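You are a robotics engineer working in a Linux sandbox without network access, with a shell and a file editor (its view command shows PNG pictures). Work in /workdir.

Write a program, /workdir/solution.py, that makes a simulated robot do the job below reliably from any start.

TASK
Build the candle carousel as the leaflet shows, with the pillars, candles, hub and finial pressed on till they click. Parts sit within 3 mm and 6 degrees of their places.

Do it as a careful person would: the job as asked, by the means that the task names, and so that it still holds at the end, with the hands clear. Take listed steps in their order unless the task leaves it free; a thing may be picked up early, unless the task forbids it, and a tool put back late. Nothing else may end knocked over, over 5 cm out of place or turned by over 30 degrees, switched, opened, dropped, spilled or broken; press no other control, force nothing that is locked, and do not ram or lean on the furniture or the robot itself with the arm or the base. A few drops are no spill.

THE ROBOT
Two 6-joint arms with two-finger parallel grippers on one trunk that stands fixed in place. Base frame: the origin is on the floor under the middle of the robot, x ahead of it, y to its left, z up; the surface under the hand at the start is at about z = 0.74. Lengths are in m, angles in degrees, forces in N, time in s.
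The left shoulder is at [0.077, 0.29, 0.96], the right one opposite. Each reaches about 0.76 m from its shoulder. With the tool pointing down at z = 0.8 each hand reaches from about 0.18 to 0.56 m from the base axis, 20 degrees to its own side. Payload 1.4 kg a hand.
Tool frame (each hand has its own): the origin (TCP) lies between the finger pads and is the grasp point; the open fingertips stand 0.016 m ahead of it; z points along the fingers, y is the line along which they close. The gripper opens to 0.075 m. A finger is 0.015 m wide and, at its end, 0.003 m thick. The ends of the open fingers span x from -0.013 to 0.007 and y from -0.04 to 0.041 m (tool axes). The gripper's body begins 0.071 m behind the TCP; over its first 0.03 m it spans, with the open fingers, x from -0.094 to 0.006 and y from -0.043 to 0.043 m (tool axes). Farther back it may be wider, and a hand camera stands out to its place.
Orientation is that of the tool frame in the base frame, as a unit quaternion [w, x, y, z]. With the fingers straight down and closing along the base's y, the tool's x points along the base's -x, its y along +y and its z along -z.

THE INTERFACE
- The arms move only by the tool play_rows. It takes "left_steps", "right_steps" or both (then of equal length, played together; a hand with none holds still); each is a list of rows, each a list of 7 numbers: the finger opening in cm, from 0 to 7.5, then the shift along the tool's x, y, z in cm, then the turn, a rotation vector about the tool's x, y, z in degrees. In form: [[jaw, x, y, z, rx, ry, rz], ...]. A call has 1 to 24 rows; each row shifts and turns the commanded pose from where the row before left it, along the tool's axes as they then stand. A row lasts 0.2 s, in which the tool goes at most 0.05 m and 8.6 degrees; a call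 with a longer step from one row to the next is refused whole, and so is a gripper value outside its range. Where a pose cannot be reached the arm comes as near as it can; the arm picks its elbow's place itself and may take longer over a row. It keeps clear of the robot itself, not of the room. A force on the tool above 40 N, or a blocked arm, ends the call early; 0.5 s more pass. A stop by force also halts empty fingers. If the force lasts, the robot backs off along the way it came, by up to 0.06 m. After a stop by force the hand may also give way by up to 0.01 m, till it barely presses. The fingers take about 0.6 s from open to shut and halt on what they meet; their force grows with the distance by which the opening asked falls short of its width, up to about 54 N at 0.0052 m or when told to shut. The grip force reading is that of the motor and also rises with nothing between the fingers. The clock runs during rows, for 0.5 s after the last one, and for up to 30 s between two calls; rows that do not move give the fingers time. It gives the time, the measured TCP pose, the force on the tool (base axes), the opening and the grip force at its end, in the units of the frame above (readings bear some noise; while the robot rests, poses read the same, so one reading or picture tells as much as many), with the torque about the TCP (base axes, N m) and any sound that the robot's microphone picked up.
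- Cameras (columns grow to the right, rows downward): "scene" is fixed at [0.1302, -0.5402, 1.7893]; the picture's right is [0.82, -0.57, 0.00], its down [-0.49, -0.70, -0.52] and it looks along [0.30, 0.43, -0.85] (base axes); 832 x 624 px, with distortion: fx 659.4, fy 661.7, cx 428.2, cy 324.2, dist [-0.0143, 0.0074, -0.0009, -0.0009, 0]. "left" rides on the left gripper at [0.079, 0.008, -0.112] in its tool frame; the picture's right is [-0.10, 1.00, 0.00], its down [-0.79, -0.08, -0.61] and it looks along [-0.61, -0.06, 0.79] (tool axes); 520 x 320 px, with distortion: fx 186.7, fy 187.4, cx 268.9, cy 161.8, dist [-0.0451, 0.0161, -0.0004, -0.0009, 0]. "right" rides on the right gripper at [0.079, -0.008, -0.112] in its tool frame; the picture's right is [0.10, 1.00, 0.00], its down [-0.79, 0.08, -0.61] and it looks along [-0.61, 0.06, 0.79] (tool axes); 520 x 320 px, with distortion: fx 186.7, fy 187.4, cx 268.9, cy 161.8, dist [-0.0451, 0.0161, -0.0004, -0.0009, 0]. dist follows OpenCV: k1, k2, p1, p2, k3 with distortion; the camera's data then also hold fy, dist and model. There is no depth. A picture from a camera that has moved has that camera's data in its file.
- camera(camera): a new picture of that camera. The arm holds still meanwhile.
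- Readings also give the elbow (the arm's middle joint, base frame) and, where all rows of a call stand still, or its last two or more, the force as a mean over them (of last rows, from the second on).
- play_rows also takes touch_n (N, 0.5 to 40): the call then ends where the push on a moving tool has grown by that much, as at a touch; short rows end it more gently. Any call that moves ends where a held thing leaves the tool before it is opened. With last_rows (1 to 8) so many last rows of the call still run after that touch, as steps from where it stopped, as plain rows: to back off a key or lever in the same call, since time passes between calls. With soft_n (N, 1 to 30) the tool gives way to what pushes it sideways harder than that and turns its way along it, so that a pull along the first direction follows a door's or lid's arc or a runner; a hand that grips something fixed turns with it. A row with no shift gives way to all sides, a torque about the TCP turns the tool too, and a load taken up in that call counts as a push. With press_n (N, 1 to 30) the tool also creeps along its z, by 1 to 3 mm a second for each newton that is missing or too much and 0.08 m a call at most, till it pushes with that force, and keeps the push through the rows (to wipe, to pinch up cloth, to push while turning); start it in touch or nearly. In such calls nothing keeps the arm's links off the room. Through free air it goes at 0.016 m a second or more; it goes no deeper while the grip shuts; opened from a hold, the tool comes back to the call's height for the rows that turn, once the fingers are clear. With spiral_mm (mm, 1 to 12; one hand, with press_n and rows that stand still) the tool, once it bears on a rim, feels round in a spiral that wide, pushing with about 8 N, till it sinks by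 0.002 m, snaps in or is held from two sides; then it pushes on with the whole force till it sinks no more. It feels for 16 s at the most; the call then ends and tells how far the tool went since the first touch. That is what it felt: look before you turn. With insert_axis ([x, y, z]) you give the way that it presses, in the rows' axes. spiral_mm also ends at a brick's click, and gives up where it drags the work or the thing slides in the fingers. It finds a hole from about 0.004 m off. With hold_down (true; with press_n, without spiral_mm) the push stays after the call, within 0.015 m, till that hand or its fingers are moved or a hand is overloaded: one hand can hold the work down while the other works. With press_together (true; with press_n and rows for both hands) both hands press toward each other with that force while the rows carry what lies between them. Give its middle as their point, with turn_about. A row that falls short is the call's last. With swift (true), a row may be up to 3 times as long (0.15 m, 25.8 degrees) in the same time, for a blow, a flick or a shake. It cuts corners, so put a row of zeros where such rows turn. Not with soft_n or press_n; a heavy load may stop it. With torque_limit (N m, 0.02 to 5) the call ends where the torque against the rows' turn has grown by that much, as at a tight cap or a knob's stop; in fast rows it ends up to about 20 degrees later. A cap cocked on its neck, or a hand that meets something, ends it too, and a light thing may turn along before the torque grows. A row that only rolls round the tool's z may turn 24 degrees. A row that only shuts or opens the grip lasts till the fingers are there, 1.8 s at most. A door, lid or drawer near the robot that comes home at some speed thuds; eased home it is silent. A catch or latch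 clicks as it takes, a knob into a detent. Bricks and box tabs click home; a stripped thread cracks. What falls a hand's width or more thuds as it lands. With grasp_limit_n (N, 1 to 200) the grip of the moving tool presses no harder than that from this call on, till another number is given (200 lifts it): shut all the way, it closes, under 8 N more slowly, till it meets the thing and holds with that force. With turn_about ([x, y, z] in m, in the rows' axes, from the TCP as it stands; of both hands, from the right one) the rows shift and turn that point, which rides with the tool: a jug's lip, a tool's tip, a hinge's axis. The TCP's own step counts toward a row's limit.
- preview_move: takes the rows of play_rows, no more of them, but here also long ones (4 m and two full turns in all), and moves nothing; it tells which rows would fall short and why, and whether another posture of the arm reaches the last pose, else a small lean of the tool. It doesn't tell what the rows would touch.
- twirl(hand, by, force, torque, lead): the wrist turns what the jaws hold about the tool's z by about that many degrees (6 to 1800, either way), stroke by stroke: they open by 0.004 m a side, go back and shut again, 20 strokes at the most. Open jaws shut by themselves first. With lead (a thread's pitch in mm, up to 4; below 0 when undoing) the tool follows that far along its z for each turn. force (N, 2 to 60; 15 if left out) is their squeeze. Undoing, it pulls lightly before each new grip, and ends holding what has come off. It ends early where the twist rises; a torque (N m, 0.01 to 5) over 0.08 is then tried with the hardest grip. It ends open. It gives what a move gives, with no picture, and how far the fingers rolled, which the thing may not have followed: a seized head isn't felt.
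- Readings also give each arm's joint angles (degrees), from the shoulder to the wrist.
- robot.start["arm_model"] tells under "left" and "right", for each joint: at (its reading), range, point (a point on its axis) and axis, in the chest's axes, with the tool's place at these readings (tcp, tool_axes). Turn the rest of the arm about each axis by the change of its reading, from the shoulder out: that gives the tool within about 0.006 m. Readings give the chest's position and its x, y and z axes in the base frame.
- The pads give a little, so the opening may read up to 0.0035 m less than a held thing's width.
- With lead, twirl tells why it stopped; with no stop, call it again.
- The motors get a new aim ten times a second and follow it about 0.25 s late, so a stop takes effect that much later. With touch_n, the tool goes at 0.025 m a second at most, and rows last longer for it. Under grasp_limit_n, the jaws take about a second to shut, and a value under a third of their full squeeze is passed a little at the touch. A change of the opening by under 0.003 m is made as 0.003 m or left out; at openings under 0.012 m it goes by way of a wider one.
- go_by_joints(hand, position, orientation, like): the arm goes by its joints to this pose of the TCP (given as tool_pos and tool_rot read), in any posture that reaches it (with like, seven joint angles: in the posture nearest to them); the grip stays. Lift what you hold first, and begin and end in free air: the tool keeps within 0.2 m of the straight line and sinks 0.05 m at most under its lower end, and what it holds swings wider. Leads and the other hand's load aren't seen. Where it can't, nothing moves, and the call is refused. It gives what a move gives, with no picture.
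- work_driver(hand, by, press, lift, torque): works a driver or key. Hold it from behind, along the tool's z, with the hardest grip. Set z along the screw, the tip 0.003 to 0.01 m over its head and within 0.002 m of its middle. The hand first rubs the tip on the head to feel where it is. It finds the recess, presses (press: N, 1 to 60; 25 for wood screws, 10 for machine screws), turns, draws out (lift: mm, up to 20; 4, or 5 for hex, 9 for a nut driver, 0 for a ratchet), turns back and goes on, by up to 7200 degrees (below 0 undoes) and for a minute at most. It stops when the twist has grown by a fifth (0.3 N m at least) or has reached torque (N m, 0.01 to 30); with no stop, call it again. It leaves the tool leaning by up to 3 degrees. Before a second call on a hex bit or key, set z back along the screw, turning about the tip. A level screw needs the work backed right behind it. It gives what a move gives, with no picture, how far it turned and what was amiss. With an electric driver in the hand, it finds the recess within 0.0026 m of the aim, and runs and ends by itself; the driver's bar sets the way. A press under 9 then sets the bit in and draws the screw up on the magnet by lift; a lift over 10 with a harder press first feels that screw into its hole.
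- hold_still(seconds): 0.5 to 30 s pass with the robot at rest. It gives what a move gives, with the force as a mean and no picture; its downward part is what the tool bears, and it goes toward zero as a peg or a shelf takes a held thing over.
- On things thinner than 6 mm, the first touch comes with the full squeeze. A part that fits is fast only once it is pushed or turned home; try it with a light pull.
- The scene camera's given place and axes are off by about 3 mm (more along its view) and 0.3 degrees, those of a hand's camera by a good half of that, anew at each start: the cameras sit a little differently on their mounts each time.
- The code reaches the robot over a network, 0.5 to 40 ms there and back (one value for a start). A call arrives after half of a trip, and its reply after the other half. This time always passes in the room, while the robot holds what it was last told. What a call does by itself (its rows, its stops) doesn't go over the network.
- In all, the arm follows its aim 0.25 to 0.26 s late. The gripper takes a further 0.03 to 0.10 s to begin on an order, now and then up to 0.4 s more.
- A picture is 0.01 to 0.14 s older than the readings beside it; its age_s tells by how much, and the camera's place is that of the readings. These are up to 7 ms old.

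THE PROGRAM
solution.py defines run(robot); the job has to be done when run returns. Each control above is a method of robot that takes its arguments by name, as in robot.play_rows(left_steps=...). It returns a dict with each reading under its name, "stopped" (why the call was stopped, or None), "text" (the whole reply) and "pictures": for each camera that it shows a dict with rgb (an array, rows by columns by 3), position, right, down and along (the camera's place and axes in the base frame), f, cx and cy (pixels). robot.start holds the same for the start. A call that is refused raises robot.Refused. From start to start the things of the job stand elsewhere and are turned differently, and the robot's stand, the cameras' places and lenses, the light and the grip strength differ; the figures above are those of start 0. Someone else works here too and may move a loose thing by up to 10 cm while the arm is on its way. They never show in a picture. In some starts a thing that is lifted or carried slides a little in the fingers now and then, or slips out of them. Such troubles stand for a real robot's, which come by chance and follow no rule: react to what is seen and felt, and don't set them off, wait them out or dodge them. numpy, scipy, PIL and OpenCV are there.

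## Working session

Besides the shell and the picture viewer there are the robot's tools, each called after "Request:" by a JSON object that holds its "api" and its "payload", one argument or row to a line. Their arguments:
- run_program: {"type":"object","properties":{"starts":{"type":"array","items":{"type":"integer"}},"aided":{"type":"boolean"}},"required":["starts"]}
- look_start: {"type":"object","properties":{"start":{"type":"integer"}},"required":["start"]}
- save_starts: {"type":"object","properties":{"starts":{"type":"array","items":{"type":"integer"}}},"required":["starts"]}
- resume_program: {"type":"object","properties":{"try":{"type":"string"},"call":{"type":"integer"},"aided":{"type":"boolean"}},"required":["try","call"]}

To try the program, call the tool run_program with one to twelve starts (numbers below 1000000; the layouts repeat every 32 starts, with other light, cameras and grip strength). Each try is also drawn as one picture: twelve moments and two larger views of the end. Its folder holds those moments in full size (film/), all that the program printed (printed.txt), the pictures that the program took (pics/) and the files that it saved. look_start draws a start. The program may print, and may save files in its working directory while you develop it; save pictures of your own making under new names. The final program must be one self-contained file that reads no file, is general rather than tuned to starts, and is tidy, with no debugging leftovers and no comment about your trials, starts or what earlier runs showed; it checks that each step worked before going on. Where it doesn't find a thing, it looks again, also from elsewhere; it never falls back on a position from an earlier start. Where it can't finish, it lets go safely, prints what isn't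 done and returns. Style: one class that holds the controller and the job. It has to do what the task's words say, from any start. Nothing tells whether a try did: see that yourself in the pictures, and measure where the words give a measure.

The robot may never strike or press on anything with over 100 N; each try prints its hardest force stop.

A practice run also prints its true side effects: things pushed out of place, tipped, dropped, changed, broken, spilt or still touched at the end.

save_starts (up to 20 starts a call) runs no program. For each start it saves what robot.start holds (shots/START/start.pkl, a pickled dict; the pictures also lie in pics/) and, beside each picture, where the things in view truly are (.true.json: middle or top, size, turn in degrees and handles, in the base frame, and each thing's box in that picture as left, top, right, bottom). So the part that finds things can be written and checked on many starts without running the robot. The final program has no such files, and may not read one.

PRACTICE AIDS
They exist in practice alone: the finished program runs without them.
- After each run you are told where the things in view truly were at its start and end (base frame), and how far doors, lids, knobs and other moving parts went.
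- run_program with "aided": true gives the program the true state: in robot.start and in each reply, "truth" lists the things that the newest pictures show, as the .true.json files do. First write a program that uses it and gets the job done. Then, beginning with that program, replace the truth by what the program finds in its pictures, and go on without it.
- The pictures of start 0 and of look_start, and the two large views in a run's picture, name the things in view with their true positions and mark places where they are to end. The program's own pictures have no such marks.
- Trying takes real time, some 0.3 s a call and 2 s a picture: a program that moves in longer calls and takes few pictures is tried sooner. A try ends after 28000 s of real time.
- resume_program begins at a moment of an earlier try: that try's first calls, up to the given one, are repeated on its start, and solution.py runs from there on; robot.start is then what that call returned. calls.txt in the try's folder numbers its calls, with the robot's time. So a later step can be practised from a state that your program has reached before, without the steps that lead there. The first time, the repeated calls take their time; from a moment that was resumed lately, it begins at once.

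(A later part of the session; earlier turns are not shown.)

```bash
cd /workdir && cat src/e2_grips.py src/f_control.py src/h_plan.py src/i_job.py
```

```text
from e_body import *
# ---------------------------------------------------------------- ways to hold the parts

ALL_ROUND = np.arange(24) * 15 * DEG
PITCHES = np.arange(-130, 131, 10) * DEG
JAW_PLAY = 14 * MM
HOVER = 40 * MM


@dataclass
class Spot:
    """Where a part may be held (mm), and how wide it is there; `heading` is None where it is round."""
    point: tuple
    width: float
    depth: float = 3        # how far ahead of the TCP the point lies
    cost: float = 0
    heading: float = None


SPOTS = {
    "turntable": [Spot((0, 0, 100), 14.2), Spot((0, 0, 123), 16.2, cost=0.1), Spot((0, 0, 165), 7.4, cost=0.6)],
    "tree": [Spot((0, 0, 24), 24, 7), Spot((0, 0, 37), 22, 7, 0.3)],
    "pillar": [Spot((0, 0, 85), 15.8), Spot((0, 0, 110), 16.5, cost=0.3)],
    "candle": [Spot((0, 0, 45), 13.8), Spot((0, 0, 57), 13.8, 6, 0.3)],
    "yoke": [Spot((0, 0, 19), 27.4, 9)] + [Spot(tuple(polar(45, a, 7)), 29.6, 11, 0.8, a + turn)
                                           for a in THIRDS + 90 * DEG for turn in (0, math.pi)],
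    "hub": [Spot((0, 0, 20), 56, 7)],
    "vane": [Spot((x, 0, 5.4), 9.8, depth, cost + 0.1 * (depth - 9), turn)
             for x, cost in ((8, 0), (22, 0.3)) for depth in (9, 12) for turn in (0, math.pi)],
    "finial": [Spot((0, 0, 22), 19, 9), Spot((0, 0, 22), 19, 5, 0.1)],
}


def grip_poses(spot, pitches=PITCHES):
    """The tool's poses in the part's frame that hold it at this spot."""
    return pose(np.array(spot.point) * MM, hand_axes(spot.heading or 0, pitches)) @ pose((2 * MM, 0, -spot.depth * MM))


def backed(tools, distance=HOVER):
    return tools @ pose(-distance * Z)


@dataclass(eq=False)
class Place:
    """A pose for a part on a host (or on the table), reached `depth` below the part's first touch."""
    host: Frame
    at: np.ndarray
    depth: float = 0
    clicks: bool = False

    @property
    def T(self):
        return self.at if self.host is None else self.host.T @ self.at


SYMMETRY = {"vane": ALL_ROUND[:1], "yoke": THIRDS}
TIPS = {"vane": -12 * MM * Z}
SEARCH = [polar(1.1 * MM * math.sqrt(k), 2.4 * k) for k in (0, 0, *range(2, 18))]
IN_HAND = np.array([1 * MM, 0.4 * MM, 1 * MM, 1 * DEG, 2.5 * DEG, 1 * DEG])
JOSTLE = {"base": spread(0.7, 0, 0, 0.4), "turntable": spread(0.1, 0.7, 0.1, 3)}
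from e_body import *
# ---------------------------------------------------------------- the controller and the job

WIDE = 0.075


class Trouble(Exception):
    """A step that did not work as planned."""


@dataclass(eq=False)
class Arm:
    name: str
    foot: np.ndarray
    hand: Frame                 # anchored at the reading
    camera: Frame
    fingers: list
    command: np.ndarray
    jaw: float = WIDE
    opening: float = WIDE
    joints: np.ndarray = None
    load: Frame = None


class Carousel:
    """Finds the kit's parts, builds the carousel from them and checks each step."""

    def __init__(self, robot):
        self.robot = robot
        self.state, self.covariance, self.used = np.zeros(330), np.zeros((330, 330)), 0
        self.things, self.robot_parts, self.clicks = [], [], 0
        self.arms = [self.make_arm(name, robot.start) for name in HANDS]
        self.scene = self.track(Frame(camera_pose(robot.start["pictures"]["scene"])), spread(3, 0.3, 4))
        self.read(robot.start)

    def make_arm(self, name, start):
        reading = tool_pose(start, name)
        hand = self.track(Frame(reading), ARM_SPREAD)
        hand.error[6:10] = SAG
        camera = self.track(Frame(inv(reading) @ camera_pose(start["pictures"][name]), hand), spread(1.8, 0.2))
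        fingers = [Frame(pose(), hand, "finger", shape) for shape in FINGER_SHAPES]
        self.robot_parts += fingers + [Frame(pose(), hand, "palm", PALM_SHAPE)]
        foot = np.add(start["chest position"], start["arm_model"][name]["point"][0])
        return Arm(name, foot, hand, camera, fingers, reading)

    # ------------------------------------------------------------ the joint estimate

    def track(self, frame, deviations):
        """Let the frame's error start afresh at zero with these standard deviations."""
        if not len(frame.rows):
            frame.rows = np.arange(self.used, self.used + len(deviations))
            frame.error, frame.basis = self.state[self.used:self.used + len(deviations)], np.eye(6, len(deviations))
            self.used += len(deviations)
        frame.error[:] = self.covariance[frame.rows] = self.covariance[:, frame.rows] = 0
        self.loosen(frame, deviations)
        return frame

    def loosen(self, frame, deviations):
        self.covariance[frame.rows, frame.rows] += deviations ** 2

    def assume(self, thing, T, parent, deviations, pivot=None):
        """Take the thing to have pose T and to move with that parent; it may be turned about its pivot."""
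        thing.parent, thing.anchor = parent, T if parent is None else inv(parent.T) @ T
        self.track(thing, deviations)
        thing.basis[:3, 3:] = skew(thing.anchor[:3, :3] @ (thing.shape.centre if pivot is None else pivot))

    def doubt(self, frame):
        """Standard deviations of the frame's pose in its parent."""
        return np.sqrt(np.diag(frame.basis @ self.covariance[np.ix_(frame.rows, frame.rows)] @ frame.basis.T))

    def fit(self, views, wanted, free, reaches, prior=None):
        """Move the free frames till the wanted things' outlines lie on the pictures' edges.

        Returns the outlines, and the rows and information with which `learn` narrows the covariance.
        """
        rows = np.concatenate([frame.rows for frame in free])
        prior = self.state.copy() if prior is None else prior
        spread_of, found, information = self.covariance[np.ix_(rows, rows)], [], np.zeros((len(rows), len(rows)))
        for stage, reach in enumerate(reaches):
            if stage % 2 == 0:
                found = [o for view in views for o in outlines(view, wanted, self.things + self.robot_parts, reach=reach)]
            for _ in range(2 if found else 0):
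                rates, offsets, trust = edge_equations(found, free, reach)
                drift = (self.state - prior)[rows]
                offsets = offsets + rates @ drift
                for scale in (reach, 0.5 * reach, max(0.6, 0.3 * reach)):
                    weight = trust / (1 + ((offsets - rates @ drift) / scale) ** 2) ** 2 / max(1, reach / 2) ** 2
                    information = rates.T @ (rates * weight[:, None])
                    gain = np.linalg.solve(np.eye(len(rows)) + information @ spread_of, rates.T @ (weight * offsets))
                    drift = spread_of @ gain
                self.state[:] = prior + self.covariance[:, rows] @ gain
        for outline in found:
            match(outline, 1.5)
        return found, (rows, information)

    def learn(self, rows, information):
        columns = self.covariance[:, rows]
        self.covariance -= columns @ np.linalg.solve(np.eye(len(rows)) + information @ columns[rows],
                                                     information) @ columns.T
        self.covariance = (self.covariance + self.covariance.T) / 2

    # ------------------------------------------------------------ moving

    def read(self, reply):
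        """Take over the readings of both arms."""
        for arm in self.arms:
            joints = np.delete(reply[arm.name + "_joint angles"], 2) * DEG
            if arm.joints is not None:
                rows, kept = arm.hand.rows[-6:], math.exp(-np.linalg.norm(joints - arm.joints) / (25 * DEG))
                self.state[rows] *= kept
                self.covariance[rows] *= kept
                self.covariance[:, rows] *= kept
                self.covariance[rows, rows] += (1 - kept ** 2) * SLACK ** 2
            arm.joints, arm.opening = joints, reply[arm.name + "_opening"]
            arm.hand.anchor, arm.hand.basis = tool_pose(reply, arm.name), error_basis(arm, joints)
            for finger, sign in zip(arm.fingers, (1, -1)):
                finger.anchor = pose(sign * arm.opening / 2 * Y)

    def play(self, arm, targets, pressing=False, **options):
        """Command the tool through these poses, one row each. Returns the last reply."""
        for first in range(0, len(targets), 24):
            rows = []
            for T in targets[first:first + 24]:
                step = inv(arm.command) @ T
                row = np.r_[100 * arm.jaw, 100 * step[:3, 3], rotvec(step[:3, :3]) / DEG].round(2)
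                arm.command = arm.command @ pose(row[1:4] / 100, rot(row[4:] * DEG))
                rows.append(row.tolist())
            reply = self.robot.play_rows(**{arm.name + "_steps": rows}, **options)
            self.read(reply)
            heard = "".join(reply["text"].split("heard:")[1:])
            self.clicks += heard.count("snap") + heard.count("click") - heard.count("pop")
            if reply["stopped"] or "out of reach" in reply["text"]:
                arm.command = arm.hand.anchor
                if not pressing:
                    raise Trouble(f"the {arm.name} arm was held up")
                break
        return reply

    def glide(self, arm, goal, stride=0.012, **options):
        """Move the tool straight to a true pose."""
        return self.play(arm, line(arm.command, reading_for(arm, goal), stride), **options)

    def set_jaw(self, arm, jaw):
        arm.jaw = min(jaw, WIDE)
        self.play(arm, [arm.command])

    def settle(self, arm, goal, across=0.5 * MM, along=1.5 * MM, point=np.zeros(3), tries=6):
        """Creep till a point that rides with the tool is where it would be at the goal, despite friction."""
        for _ in range(tries):
            miss = apply(goal, point) - apply(arm.hand.T, point)
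            if np.linalg.norm(miss[:2]) < across and abs(miss[2]) < along:
                break
            turn = 0.5 * gap(arm.hand.T, goal)[3:]
            shift = miss * (1, 1, 0.8) - np.cross(turn, goal[:3, :3] @ point)
            self.play(arm, line(arm.command, nudged(arm.command, np.r_[shift, turn]), 0.006))

    def solids(self, arm, ignored=()):
        """What the arm has to keep clear of."""
        return [(TRUNK, pose())] + [(thing.shape, thing.T) for thing in self.things
                                    if thing is not arm.load and thing not in ignored]

    def room(self, arm, q, balls, solids):
        """The arm's clearance from the solids and from the other arm in each of these postures."""
        other = self.arms[1 - self.arms.index(arm)]
        centres, radii = body_balls(arm, q, balls)
        theirs, their_radii = body_balls(other, other.joints[None], BULK)
        ours, our_radii = body_balls(arm, q, BULK)
        apart = np.linalg.norm(ours[:, :, None] - theirs[0], axis=-1) - our_radii[:, None] - their_radii
        return np.minimum(clearance(centres, radii, solids), apart.min((1, 2)))

    def route(self, arm, goal):
        """A clear way to a true pose, as postures with their clearances."""
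        balls = hand_balls(max(arm.jaw, arm.opening))
        balls = np.vstack([balls, load_balls(arm.load)]) if arm.load else balls
        solids, start = self.solids(arm), arm.hand.T
        first, last = joints_for(arm, np.array([start, goal]))[0]
        ends = self.room(arm, np.array([first, last]), balls, solids)
        for plans in via_postures(arm, start, goal):
            paths = [posture_path(arm, [first, *vias, last]) for vias in plans]
            rooms = np.split(self.room(arm, np.vstack([q for q, _ in paths]), balls, solids),
                             np.cumsum([len(q) for q, _ in paths])[:-1])
            options = []
            for (q, travelled), room in zip(paths, rooms):
                away = np.maximum(np.array([travelled, travelled[-1] - travelled]) - 0.06, 0)
                needed = np.minimum((np.minimum(ends - 2 * MM, 0.8 * ends)[:, None] + 0.15 * away).min(0), 14 * MM)
                if (room >= needed).all():
                    options.append(((np.diff(travelled) / stride_for(room[1:])).sum(), q, travelled, room))
            if options:
                return min(options, key=lambda option: option[0])[1:]
        raise Trouble(f"no clear way for the {arm.name} arm")

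    def travel(self, arm, goal):
        """Move to a true pose around whatever stands in the way, slowly where there is little room."""
        q, travelled, room = self.route(arm, goal)
        stride = np.minimum(stride_for(room), 0.012 + 0.4 * np.minimum(travelled, travelled[-1] - travelled))
        clock = np.r_[0, np.cumsum(np.diff(travelled) / np.minimum(stride[1:], stride[:-1]))]
        ticks = np.linspace(0, clock[-1], math.ceil(clock[-1] + 0.01) + 1)[1:]
        q = np.stack([np.interp(ticks, clock, column) for column in q.T], 1)
        self.play(arm, list(reading_for(arm, linkage(arm, q)[2])))
        arm.command = nudged(arm.command, 0.3 * gap(arm.command, arm.hand.anchor))

    def park(self, arm):
        if np.abs(arm.joints - PARKED).max() > 10 * DEG:
            self.travel(arm, linkage(arm, PARKED)[2])

    # ------------------------------------------------------------ looking

    def picture(self, arm=None):
        name = arm.name if arm else "scene"
        return make_view(self.robot.camera(camera=name)["pictures"][name], arm.camera if arm else self.scene)

    def look(self, arm=None):
        """Take a picture and bring the estimate into line with it."""
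        view, prior = self.picture(arm), self.state.copy()
        wanted = [thing for thing in self.things if thing.kind != "leaflet"] + (arm.fingers if arm and not arm.load else [])
        free = list({frame: 0 for end in wanted + [view.camera] for frame, _, _ in lineage(end) if len(frame.rows)})
        for thing in self.things:
            self.loosen(thing, spread(0.1, 0.05, 0.03))
        unsure = self.doubt(arm.hand)[3:].max() / DEG if arm else 0
        if unsure > 0.6:
            fixed = [thing for thing in wanted if thing.parent is not arm.hand]
            turn = best_turn(view, outlines(view, fixed, self.things + self.robot_parts, 6, 8), min(6, 2.5 * unsure))
            nudge = gap(arm.hand.T, view.T @ pose(R=rot(turn)) @ inv(arm.camera.local))
            pull = self.covariance[:, arm.hand.rows] @ arm.hand.basis.T
            self.state += pull @ np.linalg.solve(arm.hand.basis @ pull[arm.hand.rows], nudge)
        found, evidence = self.fit([view], wanted, free, (6, 4, 3, 2, 1.5) if unsure > 0.6 else (4, 3, 2, 1.5), prior)
        self.learn(*evidence)
        view.cache["found"] = found
        return view
    # ------------------------------------------------------------ choosing grips

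    def rate(self, arm, tools, width, solids, rise=HOVER, own=()):
        """The cost of each tool pose, come down to from above with open jaws; infinite where it cannot be."""
        costs, flat = np.full(tools.shape[:-2], np.inf), tools.reshape(-1, 4, 4)
        lowest = (flat[:, 2, :3] @ HAND_BALLS[:, :3].T + flat[:, 2, 3:] - HAND_BALLS[:, 3]).min(1)
        both = np.stack([flat, backed(flat), raised(flat, rise)])
        chosen = np.flatnonzero((lowest > TABLE_Z) & (joints_for(arm, both)[1].min(0) > -4 * DEG))
        if len(chosen):
            slack = joints_for(arm, reading_for(arm, both[:, chosen]))[1].min(0)
            chosen, slack = chosen[slack > 2 * DEG], slack[slack > 2 * DEG]
        if len(chosen):
            q, balls = joints_for(arm, both[:, chosen])[0], hand_balls(min(width * MM + JAW_PLAY, WIDE))
            room = clearance(*body_balls(arm, q[0], balls), solids + list(own))
            for postures in q[1:]:
                clear = room > 0.5 * MM
                room[clear] = np.minimum(room[clear], clearance(*body_balls(arm, postures[clear], balls), solids))
            wrist = np.abs(q[0, :, 4] - math.pi / 2) / (70 * DEG)
            cost = 2 * np.exp(-slack / (6 * DEG)) + 3 * np.exp(-room / (3 * MM)) + 2 * wrist ** 4
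            costs.reshape(-1)[chosen] = np.where(room > 0.5 * MM, cost, np.inf)
        return costs
    # ------------------------------------------------------------ handling

    def grip(self, arm, part, hold, spot):
        """Take hold of a part with the tool at `hold` in the part's frame."""
        arm.jaw = min(WIDE, spot.width * MM + JAW_PLAY)
        self.travel(arm, backed(part.T @ hold))
        self.look(arm)
        self.glide(arm, part.T @ hold, 0.008)
        self.look(arm)
        self.settle(arm, part.T @ hold, 1 * MM, 1.2 * MM)
        self.set_jaw(arm, 0)
        point, held = np.array(spot.point) * MM, inv(arm.hand.T) @ part.T
        across = unit(Y - held[:3, 2] * held[1, 2]) if spot.heading is None else held[:3, :3] @ hold[:3, 1]
        R = swing(across, Y) @ held[:3, :3]
        centred = pose(apply(held, point) * (1, 0, 1) - R @ point, R)
        self.assume(part, arm.hand.T @ centred, arm.hand, IN_HAND, point)
        arm.load = part

    def lift(self, arm, height):
        self.glide(arm, raised(arm.hand.T, height), 0.008)
        self.look(arm)

    def carrying(self, arm, T, near):
        """The tool's pose, close to `near`, that gives the load pose T or one that is as good."""
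        held = arm.load.local
        turn = yaw_of(inv(T) @ near @ held)
        if arm.load.kind in SYMMETRY:
            turn -= wrap(turn, 2 * math.pi / len(SYMMETRY[arm.load.kind]))
        return T @ spin(turn) @ inv(held)

    def bear(self, arm, tool, force):
        """The command that presses the load down with this force while the tool is at that pose."""
        return straining(arm, tool, apply(tool, arm.load.local[:3, 3]), force)

    def enter(self, arm, mouth, near):
        """Bring the load to the pose at which it first touches, and dab about there till it sinks in."""
        part, tip = arm.load, TIPS.get(arm.load.kind, np.zeros(3))
        for aim in SEARCH:
            self.glide(arm, self.carrying(arm, raised(mouth.T, 3 * MM), near), 0.006)
            self.look(arm)
            tool = pose(aim) @ self.carrying(arm, mouth.T, near)
            self.settle(arm, raised(tool, 3 * MM), 1 * MM, 4 * MM, apply(part.local, tip), 3)
            lag = pose(gap(arm.hand.anchor, arm.command)[:3] * (1, 1, 0))
            for force in (0.5, 3.5):
                self.play(arm, line(arm.command, lag @ self.bear(arm, raised(tool, -6.5 * MM), force), 0.005))
                miss = apply(part.T, tip) - apply(mouth.T, tip)
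                self.note("dab", force, aim[:2] / MM, miss / MM, "lag", lag[:2, 3] / MM)
                if miss[2] < -4.5 * MM:
                    return
            self.pull(arm, raised(tool, 5 * MM))
            self.jostle(mouth.host)
        raise Trouble(f"the {part.kind} would not go in")

    def pull(self, arm, tool):
        """Raise the load to this pose of the tool against friction."""
        for force in (0.7, 1.5, 3):
            self.play(arm, line(arm.command, self.bear(arm, tool, -force), 0.015))
            if arm.hand.T[2, 3] > tool[2, 3] - 1.5 * MM:
                break

    def jostle(self, thing):
        """Allow for what a touch does to the thing and to those that bear it."""
        while thing is not None:
            self.loosen(thing, JOSTLE.get(thing.kind, spread(0.2, 0.1)))
            thing = thing.parent

    def push_home(self, arm, place, near, clicks):
        """Press the load down onto its seat, harder and harder if it has to click."""
        tool = self.carrying(arm, place.T, near)
        self.play(arm, line(arm.command, self.bear(arm, tool, 1.5), 0.005))
        self.note("home", (arm.load.T[:3, 3] - place.T[:3, 3]) / MM)
        self.press(arm, tool, apply(tool, arm.load.local[:3, 3]), (8, 12, 16, 20, 24, 28) if place.clicks else (4,), clicks + place.clicks)
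        self.jostle(place.host)

    def press(self, arm, tool, point, forces, clicks):
        """Bear down at a point with one force after the other, till so many parts have clicked home."""
        for force in forces:
            up, down = (np.linspace(1, force, min(most, round(force / step) + 2))[1:] for most, step in ((14, 1.5), (9, 2.5)))
            self.play(arm, list(straining(arm, tool, point, np.r_[up, force, force, down[-2::-1], 0.5])), pressing=True)
            self.note("push", force, gap(tool, arm.hand.T)[:3] / MM, self.clicks - clicks)
            if self.clicks >= clicks:
                break

    def release(self, arm, host):
        part, arm.load = arm.load, None
        self.assume(part, part.T, host, spread(1, 1.5, 1.5, 2), TIPS.get(part.kind, np.zeros(3)))
        self.set_jaw(arm, arm.opening + JAW_PLAY)
        self.glide(arm, backed(arm.hand.T))
        self.look(arm)

    def put(self, arm, place, near, mouths=()):
        clicks = self.clicks
        mouths = [*mouths, Place(place.host, raised(place.at, place.depth))]
        self.travel(arm, self.carrying(arm, raised(mouths[0].T, 25 * MM), near))
        self.loosen(arm.load, IN_HAND)
        self.look(arm)
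        for mouth in mouths:
            self.enter(arm, mouth, near)
        self.push_home(arm, place, near, clicks)
```

```bash
cd /workdir && cat dev.py exp.py mock.py show.py solution.py build.py prof.py mont.py
```

```text
"""development helpers: logging subclass, overlays"""
import sys,os,time,pickle; sys.path.insert(0,'/workdir')
from job import *
np.set_printoptions(precision=1,suppress=True,linewidth=190)
SHAPES.setdefault('leaflet',make_shape([],[box(-160,60,-220,220,0,240,PAPER)],100))
def draw(view,things,scale=2,crop=None,only=None,col=(0,255,255)):
    im=cv2.resize(np.clip(view.image[...,::-1],0,255).astype(np.uint8),None,fx=scale,fy=scale,interpolation=cv2.INTER_CUBIC)
    eye=view.T[:3,3]; solids=[(t.shape,t.T) for t in things]
    for t,(sh,T) in zip(things,solids):
        if only is not None and t not in only: continue
        p,_=outline_points(sh,apply(inv(T),eye)); p=apply(T,p)
        uv=project(view,p); ok=in_picture(view,uv)
        if not ok.any(): continue
        p=p[ok];uv=uv[ok]
        dep=cast(solids,eye,unit(p-eye))[0]
        for u in uv[dep>np.linalg.norm(p-eye,axis=1)-1e-3]:
            x,y=np.round((u+0.5)*scale-0.5).astype(int); im[y:y+1+(scale>4),x:x+1+(scale>4)]=col
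    if crop is not None:
        x,y,w=crop; pad=int(w*scale)+2
        im=cv2.copyMakeBorder(im,pad,pad,pad,pad,0); x0=int((np.clip(x,0,view.image.shape[1])-w/2)*scale)+pad;y0=int((np.clip(y,0,view.image.shape[0])-w/2)*scale)+pad
        im=im[y0:y0+int(w*scale),x0:x0+int(w*scale)]
    return im
def tile(ims,cols,out='/workdir/v/m.png'):
    h=max(i.shape[0] for i in ims);w=max(i.shape[1] for i in ims);rows=(len(ims)+cols-1)//cols
    M=np.zeros((rows*h,cols*w,3),np.uint8)
    for k,i in enumerate(ims): M[k//cols*h:k//cols*h+i.shape[0],k%cols*w:k%cols*w+i.shape[1]]=i
    cv2.imwrite(out,M)
def extra(r):
    std=('t:','left_','right_','chest','left joints','right joints')
    return ' | '.join(l for l in r['text'].split('\n') if l and not l.startswith(std))
def mm(d): return np.r_[d[:3]/MM,d[3:]/DEG]
class Counted:
    def __init__(s,r): s.r=r; s.calls=0; s.start=r.start; s.Refused=r.Refused; s.spent=0
    def __getattr__(s,n):
        f=getattr(s.r,n)
        def g(*a,**k):
            s.calls+=1; t=time.time()
            try:
                s.last=f(*a,**k); return s.last
            finally: s.spent+=time.time()-t
        return g
class _P(pickle.Pickler):
    def persistent_id(s,o):
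        if isinstance(o,Shape):
            for k,v in _shapes().items():
                if v is o: return k
class _U(pickle.Unpickler):
    def persistent_load(s,k): return _shapes()[k]
def _shapes(): return {**SHAPES,'f0':FINGER_SHAPES[0],'f1':FINGER_SHAPES[1],'palm':PALM_SHAPE}
class Dev(Carousel):
    def checkpoint(s,name):
        d={k:v for k,v in s.__dict__.items() if k not in('robot','f','last')}; d['calls']=s.robot.calls
        _P(open(f'{name}.ck','wb')).dump(d); s.p('CHECKPOINT',name,'call',s.robot.calls,'real %.0f robot %.0f'%(time.time()-s.t0,s.robot.spent))
    @classmethod
    def restore(c,robot,path):
        s=c.__new__(c); s.__dict__.update(_U(open(path,'rb')).load()); s.robot=Counted(robot); s.robot.calls=s.calls; s.__dict__.setdefault('clicks',0); s.f=open('log.txt','w'); s.t0=time.time(); os.makedirs('looks',exist_ok=True)
        seen=set()
        def walk(o):
            if id(o) in seen: return
            seen.add(id(o))
            if isinstance(o,Frame) and len(o.rows): o.error=s.state[o.rows[0]:o.rows[-1]+1]
            if isinstance(o,(list,tuple,set)): [walk(x) for x in o]
            elif isinstance(o,dict): [walk(x) for x in list(o.values())+list(o)]
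            elif hasattr(o,'__dataclass_fields__') and not isinstance(o,Shape): [walk(x) for x in vars(o).values()]
        walk([v for k,v in s.__dict__.items() if k not in('robot','f')])
        if int(os.path.basename(os.path.dirname(path))[:3])<27:
            for a in s.arms:
                for j in ((0,5) if a.name=='left' else (4,)):
                    k=a.hand.rows[j]; s.state[k]*=-1; s.covariance[k]*=-1; s.covariance[:,k]*=-1
                a.hand.basis=error_basis(a,a.joints)
        return s
    verbose=True
    def __init__(s,robot):
        s.f=open('log.txt','w'); s.n=0; s.t0=time.time(); s.t=0; os.makedirs('looks',exist_ok=True)
        super().__init__(Counted(robot))
    def note(s,*a): s.p('  ',*a)
    def p(s,*a): print(f'[{s.t:.0f}]',*a,file=s.f,flush=True)
    def play(s,arm,targets,**o):
        try: r=super().play(arm,targets,**o)
        except Trouble:
            r=s.robot.last; s.p('HELD UP',r['stopped'],extra(r),arm.hand.T[:3,3]/MM,r[arm.name+'_ft_force']); raise
        s.t=r['t']; s.last=r
        pickle.dump((arm.name,arm.foot,arm.command,arm.hand.anchor,arm.hand.T,r[arm.name+'_ft_force'],r[arm.name+'_ft_torque'],r['t'],bool(o)),open('plays.pkl','ab'))
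        if s.verbose or extra(r): s.p(' play',arm.name[0],len(targets),o or '','at',arm.hand.T[:3,3]/MM,'w',round(arm.opening/MM,1),extra(r))
        return r
    def picture(s,arm=None):
        v=super().picture(arm); s.n+=1; v.cache['n']=s.n; return v
    def snap(s,v,tag=''):
        th=s.things+s.robot_parts
        pickle.dump(dict(image=np.clip(v.image,0,255).astype(np.uint8),K=v.K,dist=v.dist,T=v.T,tag=tag,things=[(t.kind,t.T) for t in th],hands=[a.hand.T for a in s.arms]),open(f'looks/{v.cache["n"]:03d}.pkl','wb'))
    def look(s,arm=None,*a,**k):
        before=arm.hand.T if arm else s.scene.T; t=time.time()
        v=super().look(arm,*a,**k); f=v.cache['found']
        s.p('LOOK',v.cache['n'],arm.name if arm else 'scene','moved',mm(gap(before,arm.hand.T if arm else s.scene.T)),'%.2fs'%(time.time()-t),' '.join('%s %.2f/%d'%(o.thing.kind[:4],*agreement([o])) for o in f if len(o.points)>15 and (agreement([o])[0]<.55 or arm and o.thing is arm.load)))
        s.snap(v); return v
def load_look(path):
    d=pickle.load(open(path,'rb')); v=View(d['image'].astype(np.float32),d['K'],d['dist'],Frame(d['T'])); th=[];k=0
    for kind,T in d['things']:
        sh=FINGER_SHAPES[k%2] if kind=='finger' else PALM_SHAPE if kind=='palm' else SHAPES[kind]; k+=kind=='finger'
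        th.append(Frame(T,None,kind,sh))
    return v,th,d
"""experiment helpers for start 0 with a known world"""
from dev import *
class Exp(Dev):
    def world0(s):
        W=pickle.load(open('/workdir/world0.pkl','rb')); s.W={}
        for k,(kind,T) in W.items():
            t=Frame(T,None,kind,SHAPES[kind]); flat=kind in('base','rack','tray','block','yoke','hub')
            s.assume(t,T,None,spread(1,0,0,1) if flat else spread(1,1,.5)); s.things.append(t); s.W[k]=t
        s.things.append(Frame(pose((.9,0.08,.74)),None,'leaflet',SHAPES['leaflet']))
        s.track(s.things[-1],spread(0,0))
        s.L,s.R=s.arms
    def calibrate(s,arm):
        sg=-SIDE[arm.name]
        for p,hd,pt in (((.40,.15,1.0),-25,20),((.42,.3,.98),30,20),((.45,.10,.99),-70,30),((.4,.0,1.0),-35,50)):
            s.travel(arm,pose((p[0],sg*p[1],p[2]),hand_axes(sg*hd*DEG,pt*DEG))); s.look(arm)
        s.p('err',arm.hand.error[:10]/DEG,arm.hand.error[10:13]/MM,arm.hand.error[16:19]/MM,'mount',mm(arm.camera.error))
    def best(s,arm,part,goals,spot,pitches,rise=HOVER,spins=ALL_ROUND):
        G=grip_poses(spot,np.array(pitches)*DEG); sp=spin(ALL_ROUND) if spot.heading is None else np.eye(4)[None]
        A=(part.T@sp)[:,None]@G; a=s.rate(arm,A,spot.width,s.solids(arm,[part]),own=[(part.shape,part.T)])
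        B=(goals[:,None]@spin(spins)).reshape(-1,4,4)[:,None]@G; b=s.rate(arm,B,spot.width,s.solids(arm,[part]),rise)
        c=a.min(0)+b.min(0); k=c.argmin(); s.p('best',a.min(0),b.min(0),pitches[k]); assert np.isfinite(c[k])
        return inv(part.T)@A[a[:,k].argmin(),k],B[b[:,k].argmin(),k]
    def observe(s,arm,point,dist=.2):
        """put the other arm's camera to look at point from the side"""
        o=s.arms[1-s.arms.index(arm)]; rng=np.random.default_rng(0); n=3000
        az=rng.uniform(-np.pi,np.pi,n); T=pose(np.zeros(3),hand_axes(az,rng.uniform(0,1.2,n)))
        cam=T@o.camera.local; d=rng.uniform(.17,.3,n); aimdir=cam[:,:3,:3]@unit(np.array([0,-.3,1]))
        T[:,:3,3]=point-d[:,None]*aimdir-cam[:,:3,3]
        q,sl=joints_for(o,T); ok=sl>8*DEG; T,q,d,aimdir=T[ok],q[ok],d[ok],aimdir[ok]
        room=s.room(o,q,hand_balls(WIDE),s.solids(o)); mine=unit(point-arm.camera.T[:3,3])
        c=d*5+abs(aimdir@arm.hand.T[:3,0])+abs(aimdir[:,2])+np.where(room>.02,0,99)
        s.p('observe',c.min()); s.travel(o,T[c.argmin()]); return o
    def do(s,arm,name,si,pitches,place,lift=.04,mouths=(),release=True):
        part=s.W[name]; spot=SPOTS[part.kind][si]; s.p('=====',name)
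        G,tool=s.best(arm,part,place.T[None],spot,pitches,HOVER+place.depth+.05*len(mouths),SYMMETRY.get(part.kind,ALL_ROUND))
        s.grip(arm,part,G,spot); s.p('width',arm.opening/MM); s.lift(arm,lift); s.tool=tool; s.p('in hand',mm(gap(part.anchor,part.local)))
        s.put(arm,place,tool,mouths)
        if release: s.done(arm,place)
    def done(s,arm,place):
        part=arm.load; s.release(arm,place.host); s.p('FINAL',part.kind,(inv(place.T)@part.T)[:3,3]/MM,'tilt %.1f yaw %.1f'%(tilt_of(inv(place.T)@part.T)/DEG,yaw_of(inv(place.T)@part.T)/DEG))
def P(xy,z): return pose(np.r_[xy,z]*MM)
"""kinematic stand-in for the robot: catches crashes before a real run. Pictures are blank."""
import pickle,sys,os,copy; sys.path.insert(0,'/workdir')
from job import *
from types import SimpleNamespace as NS
class Mock:
    class Refused(Exception): pass
    def __init__(s,n=0):
        s.start=pickle.load(open(f'/workdir/shots/{n}/start.pkl','rb')); s.r={k:v for k,v in s.start.items() if k!='pictures'}
        s.cmd={h:tool_pose(s.start,h) for h in HANDS}; s.arm={h:NS(name=h,foot=np.add(s.start['chest position'],s.start['arm_model'][h]['point'][0])) for h in HANDS}
        s.r['text']=''; s.calls=0
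    def play_rows(s,left_steps=None,right_steps=None,**o):
        s.calls+=1
        for h,rows in(('left',left_steps),('right',right_steps)):
            if not rows: continue
            assert 1<=len(rows)<=24
            for r in rows:
                assert np.linalg.norm(r[1:4])<=5 and np.linalg.norm(r[4:])<=8.6 and 0<=r[0]<=7.5,r
                s.cmd[h]=s.cmd[h]@pose(np.array(r[1:4])/100,rot(np.array(r[4:])*DEG))
                q,room=joints_for(s.arm[h],s.cmd[h])
                if room<-3*DEG: print('mock: out of range',h,q/DEG)
            s.r[h+'_tool_pos']=s.cmd[h][:3,3].tolist(); s.r[h+'_tool_rot']=np.roll(Rotation.from_matrix(s.cmd[h][:3,:3]).as_quat(),1).tolist()
            s.r[h+'_joint angles']=np.insert(q/DEG,2,0).tolist(); s.r[h+'_opening']=max(r[0]/100,.012); n=len(rows)
        s.r['t']+=.5+.2*n
        return dict(s.r)
    def hold_still(s,seconds): return dict(s.r)
    def camera(s,camera): return dict(pictures={camera:s.start['pictures'][camera]|dict(rgb=np.full_like(s.start['pictures'][camera]['rgb'],100))})
def resumed(ck):
    import dev; d=dev._U(open(ck,'rb')).load(); m=Mock(0)
    for a in d['arms']:
        m.cmd[a.name]=a.command; m.play_rows(**{a.name+'_steps':[[a.jaw*100,0,0,0,0,0,0]]})
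    return m
if __name__=='__main__':
    import solution,time; os.makedirs('/tmp/mock',exist_ok=True); os.chdir('/tmp/mock'); t=time.time(); a=(sys.argv+['0'])[1]; m=Mock(int(a)) if a.isdigit() else resumed('/workdir/'+a); solution.run(m); print('mock ok',m.calls,m.r['t'],time.time()-t)
"""show.py run cols scale n[:kind[:width]] ... -> v/m.png (suffix r on n = raw)"""
from dev import *
import glob
run=glob.glob(f'/workdir/runs/{int(sys.argv[1]):03d}_*')[0]; cols=int(sys.argv[2]); sc=float(sys.argv[3]); ims=[]
for a in sys.argv[4:]:
    a=a.split(':'); raw=a[0].endswith('r'); v,th,d=load_look(f'{run}/looks/{int(a[0].rstrip("r")):03d}.pkl'); crop=None
    if len(a)>1:
        if a[1]=='tcp': p=min((H[:3,3] for H in d['hands']),key=lambda p:np.linalg.norm(project(v,p)-v.K[:2,2])+1000*np.linalg.norm(p-v.T[:3,3]))
        elif a[1] in 'LR': p=d['hands']['LR'.index(a[1])][:3,3]
        else:
            k=a[1].rstrip('0123456789'); t=[t for t in th if t.kind==k][int(a[1][len(k):] or 0)]; p=apply(t.T,t.shape.centre)
        crop=(*project(v,p),int(a[2]) if len(a)>2 else 120)
    im=draw(v,th,sc,crop,only=[] if raw else None); cv2.putText(im,a[0],(3,14),0,.5,(255,255,255)); ims.append(im)
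tile(ims,cols)
import sys; sys.path.insert(0,'/workdir')
from exp import *
def run(robot):
    s=Exp.restore(robot,'/workdir/runs/027_start0/hub.ck')
    R,L=s.R,s.L; W=s.W; base=W['base']; tt=W['turntable']; s.verbose=False; tip=np.array([-.001,0,.016]); s.clicks=0
    for k in range(3):
        point=apply(W['yoke'].T,np.r_[PILLAR_SPOTS[k],9.7]*MM)
        tools=pose(point,hand_axes(ALL_ROUND[:,None],np.arange(0,71,10)*DEG))@pose(-tip)
        c=[s.rate(a,raised(tools,.004),-14,s.solids(a)) for a in s.arms]; arm=s.arms[int(c[1].min()<c[0].min())]; c=c[s.arms.index(arm)]
        s.p(arm.name,c.min(0)); tool=tools.reshape(-1,4,4)[c.argmin()]
        s.park(s.arms[1-s.arms.index(arm)]); arm.jaw=0; s.travel(arm,raised(tool,.025)); s.look(arm); s.glide(arm,raised(tool,.002),.006); s.settle(arm,raised(tool,.002),1.5*MM,4*MM,tip); s.glide(arm,raised(tool,-.002))
        s.press(arm,tool,point,(6,9,13),s.clicks+1); s.glide(arm,raised(tool,.03)); s.look(arm)
    s.park(arm); s.checkpoint('poked')
"""concatenate src/*.py into job.py"""
import glob,re
order='a_geometry a2_kinematics b_shapes b2_parts c_camera d_fit d2_detect e_body e2_grips f_control g_find h_plan i_job'.split()
import os
out=[]
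for n in order:
    p=f'/workdir/src/{n}.py'
    if not os.path.exists(p): continue
    s=re.sub(r'^from \w+ import \*\n','',open(p).read()).strip('\n')
    out.append(('\n' if s.startswith(' ') else '\n\n')*bool(out)+s+'\n')
open('/workdir/job.py','w').write(''.join(out))
"""prof.py kind z0 z1 half scale  run:look:idx ... -> rectified side views with the model's profile"""
from dev import *
import glob
def rect(v,T,shape,z0,z1,half,sc,at=(0,0)):
    T=T@pose((*np.array(at)*MM,0)); eye=apply(inv(T),v.T[:3,3]); u=unit(np.cross(Z,eye))
    zz,xx=np.mgrid[z1:z0:-1/sc,-half:half:1/sc]
    uv=project(v,apply(T,(xx[...,None]*u+zz[...,None]*Z)*MM)).astype(np.float32)
    im=cv2.remap(np.clip(v.image[...,::-1],0,255).astype(np.uint8),uv[...,0],uv[...,1],cv2.INTER_CUBIC)
    for x,y,a,b,r0,r1,m in shape.cones/([MM]*6+[1]):
        if m!=HOLE and abs(x-at[0])+abs(y-at[1])<.1:
            cv2.line(im,(int((half+r0)*sc),int((z1-a)*sc)),(int((half+r1)*sc),int((z1-b)*sc)),(0,255,255),1)
    for z in range(int(z0//5*5),int(z1)+1,5):
        y=int((z1-z)*sc); cv2.line(im,(0,y),(8 if z%10 else 14,y),(255,255,255))
        if z%10==0: cv2.putText(im,str(z),(14,y+4),0,.35,(255,0,255))
    el=math.degrees(math.atan2(eye[2]-(z0+z1)/2*MM,np.hypot(*eye[:2])))
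    cv2.putText(im,'el%.0f d%.0f'%(el,np.linalg.norm(eye-Z*(z0+z1)/2*MM)/MM),(2,im.shape[0]-4),0,.35,(255,255,255))
    return im
if __name__=='__main__':
    kind=sys.argv[1]; z0,z1,half,sc=map(float,sys.argv[2:6]); c=[]
    for run in sys.argv[7:]:
        for f in sorted(glob.glob(f'/workdir/runs/{int(run):03d}_*/looks/*.pkl')):
            v,th,d=load_look(f)
            for t in th:
                if t.kind!=kind: continue
                pts=apply(t.T,np.linspace(max(z0,0),z1-3,12)[:,None]*Z*MM)
                if not in_picture(v,project(v,pts)).all(): continue
                own=cast([(x.shape,x.T) for x in th],v.T[:3,3],unit(pts-v.T[:3,3]))[1]
                eye=apply(inv(t.T),v.T[:3,3])-Z*(z0+z1)/2*MM; dist=np.linalg.norm(eye)
                c.append((dist/(np.hypot(*eye[:2])/dist)**3+np.mean(own!=th.index(t)),f,v,t))
    c.sort(key=lambda x:x[0]); n=int(sys.argv[6]); print([(round(x[0],2),x[1][-27:]) for x in c[:n]])
    tile([rect(v,t.T,t.shape,z0,z1,half,sc) for _,f,v,t in c[:n]],n)
import sys,cv2,numpy as np
def mont(files,out,cols=3,scale=1.0):
    ims=[cv2.imread(f) for f in files]
    ims=[cv2.resize(i,None,fx=scale,fy=scale,interpolation=cv2.INTER_AREA if scale<1 else cv2.INTER_CUBIC) for i in ims]
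    h=max(i.shape[0] for i in ims);w=max(i.shape[1] for i in ims)
    rows=(len(ims)+cols-1)//cols
    M=np.zeros((rows*h,cols*w,3),np.uint8)
    for k,i in enumerate(ims):
        M[k//cols*h:k//cols*h+i.shape[0],k%cols*w:k%cols*w+i.shape[1]]=i
        cv2.putText(M,'/'.join(files[k].split('/')[-3:])[-34:],(k%cols*w+3,k//cols*h+12),0,0.4,(0,255,255),1)
    cv2.imwrite(out,M)
if __name__=='__main__':
    mont(sys.argv[4:],sys.argv[1],int(sys.argv[2]),float(sys.argv[3]))
```

View /workdir/start0/pics/000_scene.png

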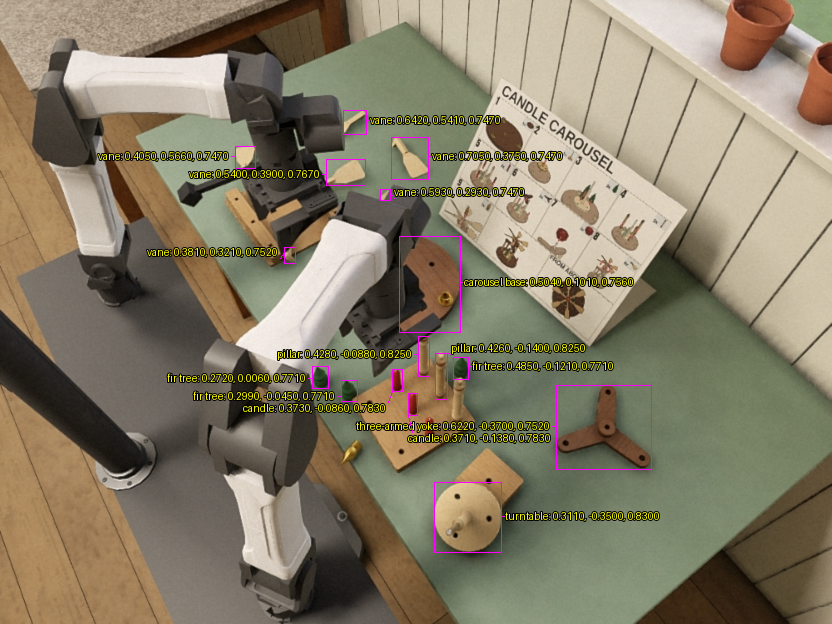

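```bash
cd /workdir && python3 -c "
from exp import *
W=pickle.load(open('world0.pkl','rb'))
for k,(kind,T) in W.items(): print(k,T[:3,3]/MM,'ypr',Rotation.from_matrix(T[:3,:3]).as_euler('ZYX')/DEG, 'rL %.2f rR %.2f'%(np.hypot(T[0,3]-.06,T[1,3]-.3),np.hypot(T[0,3]-.06,T[1,3]+.3)))
"; ls runs; cat runs/027_start0/log.txt | tail -70 | cut -c1-200
```

```text
base [504.  101.6 740. ] ypr [-92.5   0.    0. ] rL 0.49 rR 0.60
rack [ 371.1 -138.3  740. ] ypr [-2.1  0.   0. ] rL 0.54 rR 0.35
pillar0 [428.  -88.2 750. ] ypr [-2.1  0.  -0. ] rL 0.53 rR 0.42
candle0 [373.  -86.3 746. ] ypr [-2.1  0.  -0.2] rL 0.50 rR 0.38
pillar1 [ 426.2 -140.3  750. ] ypr [-2.1 -0.1 -0.1] rL 0.57 rR 0.40
candle1 [ 371.1 -138.4  746. ] ypr [-2.1 -0.1 -0.2] rL 0.54 rR 0.35
pillar2 [ 424.2 -192.3  750. ] ypr [-2.1 -0.1 -0.1] rL 0.61 rR 0.38
candle2 [ 369.2 -190.4  746. ] ypr [-2.1 -0.1 -0.2] rL 0.58 rR 0.33
tree0 [ 485.3 -121.5  740. ] ypr [0. 0. 0.] rL 0.60 rR 0.46
tree1 [272.    5.9 740. ] ypr [0. 0. 0.] rL 0.36 rR 0.37
tree2 [299.2 -45.3 740. ] ypr [0. 0. 0.] rL 0.42 rR 0.35
yoke [ 618.  -352.5  740. ] ypr [-166.9    0.     0. ] rL 0.86 rR 0.56
tray [412.8 390.8 740. ] ypr [0.1 0.  0. ] rL 0.36 rR 0.78
vane4 [488.5 391.  764.6] ypr [-0.2  1.5 -1.1] rL 0.44 rR 0.81
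hub [299.5  92.8 740. ] ypr [45.5  0.   0. ] rL 0.32 rR 0.46
finial [ 265.3 -131.4  749.3] ypr [-70.8 -65.9  90.1] rL 0.48 rR 0.27
turntable [ 348.7 -332.2  740.9] ypr [110.3  -3.  -24.9] rL 0.70 rR 0.29
block [ 399.2 -312.6  740. ] ypr [10.5  0.   0. ] rL 0.70 rR 0.34
vanel0 [383.2 520.1 751.6] ypr [ 64.6   7.7 -30.5] rL 0.39 rR 0.88
vanel1 [356.6 275.9 753.3] ypr [ 60.9   4.3 -29.7] rL 0.30 rR 0.65
vanel2 [543.6 283.1 751.2] ypr [ 10.    7.9 -30. ] rL 0.48 rR 0.76
vanel3 [694.4 546.1 751. ] ypr [-177.5    7.9  -30.2] rL 0.68 rR 1.06
vanel4 [709.5 427.8 751. ] ypr [-95.    7.9 -27.5] rL 0.66 rR 0.98
002_start1
004_start0
005_start0
006_start0
007_start0
008_start0
009_start0
010_start0
011_start0
012_start0
013_start0
014_start0
015_start0
016_start0
017_start0
018_start0
019_start0
020_start0
021_start0
022_start0
023_start0
024_start0
025_start0
026_start0
027_start0
028_start0
[220] ===== yoke
[220] best [inf 2.3 2.2 2.1] [inf inf inf 0.3] 50
[225] LOOK 50 right moved [-0.2  1.   0.3  0.1 -0.   0.1] 0.62s 
[227] LOOK 51 right moved [-0.2  0.2  0.1 -0.   0.  -0. ] 0.58s 
[233] width 25.2
[235] LOOK 52 right moved [-0.  0. -0.  0. -0. -0.] 0.48s yoke 0.69/369
[235] in hand [ 0.6 -0.  -1.6  3.7  0.3  2.8]
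[239] LOOK 53 right moved [ 0.7 -1.1 -0.8 -0.3  0.1 -0.2] 0.82s yoke 0.60/329
[241] LOOK 54 right moved [-0.8  1.4  0.6  0.2  0.1  0.1] 0.85s yoke 0.63/334 turn 0.54/76
[242]    dab 0.5 [0. 0.] [-1.5  0.6 -9.5] lag [-0.8  2.3]
[244] LOOK 55 right moved [-0.4  0.6  0.2 -0.1 -0.1  0.2] 0.94s pill 0.39/82 yoke 0.58/324 turn 0.36/73
[246]    dab 0.5 [0. 0.] [-1.4  1.5 -6.1] lag [-0.   0.2]
[247]    home [-0.3 -0.3 -1.4]
[249]    push 4 [-0.8  1.7 -1.3] 0
[252] LOOK 56 right moved [-0.1  0.3 -0.   0.   0.   0.1] 0.85s yoke 0.55/350
[252] FINAL yoke [-0.8  0.9 -1.8] tilt 0.4 yaw 0.0
[252] CHECKPOINT yoke call 193 real 21 robot 18
[252] ===== hub
[252] best [0.3 0.3 0.3 0.3 0.3] [inf inf inf inf 0.1] 50
[256] LOOK 57 right moved [-1.   0.3  0.   0.1  0.1 -0. ] 0.99s tree 0.41/90 tree 0.26/24 yoke 0.54/54 vane 0.32/37
[258] LOOK 58 right moved [ 1.  -0.7 -0.1 -0.   0.1 -0. ] 0.88s pill 0.37/32 tree 0.32/83 hub 0.35/112 turn 0.47/114
[261] width 54.699999999999996
[263] LOOK 59 right moved [-0.1 -0.2 -0.4  0.  -0.  -0.1] 0.91s pill 0.35/23 hub 0.85/152
[263] in hand [ 1.4 -0.   0.1 -0.1  3.6  0.1]
[267] LOOK 60 right moved [-0.3  1.3  0.7 -0.1  0.   0.3] 0.87s pill 0.28/22 yoke 0.51/263 hub 0.78/90 turn 0.15/46
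[268] LOOK 61 right moved [ 1.2 -0.5  0.3  0.1 -0.1 -0.1] 0.76s pill 0.16/21 yoke 0.50/278 hub 0.77/100
[272]    dab 0.5 [0. 0.] [ 1.8  1.4 -0.6] lag [1.3 1. ]
[274]    dab 3.5 [0. 0.] [ 1.9  1.3 -1.3] lag [1.3 1. ]
[276] LOOK 62 right moved [-0.2  0.1 -0.5 -0.   0.1  0. ] 0.85s pill 0.17/21 yoke 0.55/280 hub 0.75/91
[280]    dab 0.5 [0. 0.] [ 1.5  1.2 -0.9] lag [1.2 1.1]
[282]    dab 3.5 [0. 0.] [ 2.   0.6 -2.3] lag [1.2 1.1]
[284] LOOK 63 right moved [ 0.2  0.3  0.6  0.2 -0.1 -0. ] 0.82s pill 0.27/19 yoke 0.55/286 hub 0.75/87
[286]    dab 0.5 [ 0.1 -1.5] [ 1.7  0.  -1. ] lag [ 0.8 -0.8]
[288]    dab 3.5 [ 0.1 -1.5] [ 1.2 -0.8 -1.8] lag [ 0.8 -0.8]
[291] LOOK 64 right moved [ 0.  -0.1 -0.3 -0.1  0.  -0. ] 0.73s pill 0.21/27 hub 0.76/84
[293]    dab 0.5 [1.2 1.5] [ 2.7  2.3 -1.2] lag [0.6 1.7]
[295]    dab 3.5 [1.2 1.5] [ 2.7  1.9 -2.1] lag [0.6 1.7]
[297] LOOK 65 right moved [-0.  -0.  -0.2 -0.   0.1  0. ] 0.82s pill 0.27/24 hub 0.75/89
[301]    dab 0.5 [-2.2 -0.4] [ 0.9  0.6 -1.6] lag [0.2 0.1]
[303]    dab 3.5 [-2.2 -0.4] [ 0.1  0.5 -2.3] lag [0.2 0.1]
[306] LOOK 66 right moved [-0.2  0.3  0.4  0.   0.   0.1] 1.03s pill 0.18/23 hub 0.77/94 turn 0.44/43
[309]    dab 0.5 [ 2.1 -1.3] [ 2.9 -0.2 -4.8] lag [0.  0.2]
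[311]    home [1.8 1.1 2.8]
[313]    push 6 [2.2 1.5 2.4] 0
[316]    push 8 [2.2 0.1 2.3] 0
[319]    push 10 [1.5 1.6 2.7] 0
[323]    push 13 [1.5 1.9 1.6] 0
[328]    push 18 [0.7 1.5 1.4] 0
[334]  play r 28 {'pressing': True} at [497.3  95.1 954. ] w 54.5 heard: snap, pop, pop, pop | stops so far: 1 | stopped in row 24 (right hand): the arm was blocked; the commanded pose is now the meas
[334]    push 24 [-1.1 -0.1 -1.1] -2
[334]  play r 1  at [496.7  95.8 953.4] w 54.5 stops so far: 1
[335]  play r 1  at [495.9  93.7 951.3] w 68.6 stops so far: 1
[337]  play r 4  at [472.3  72.1 969.1] w 68.6 stops so far: 1
[337] LOOK 67 right moved [ 0.1  0.5 -0.6  0.  -0.  -0. ] 0.83s yoke 0.55/315
[337] FINAL hub [ 0.7 -0.6 -2.9] tilt 3.4 yaw 150.6
[343]  play r 26  at [ 260.5 -583.  1169.3] w 68.6 stops so far: 1
[343] CHECKPOINT hub call 257 real 88 robot 80
```

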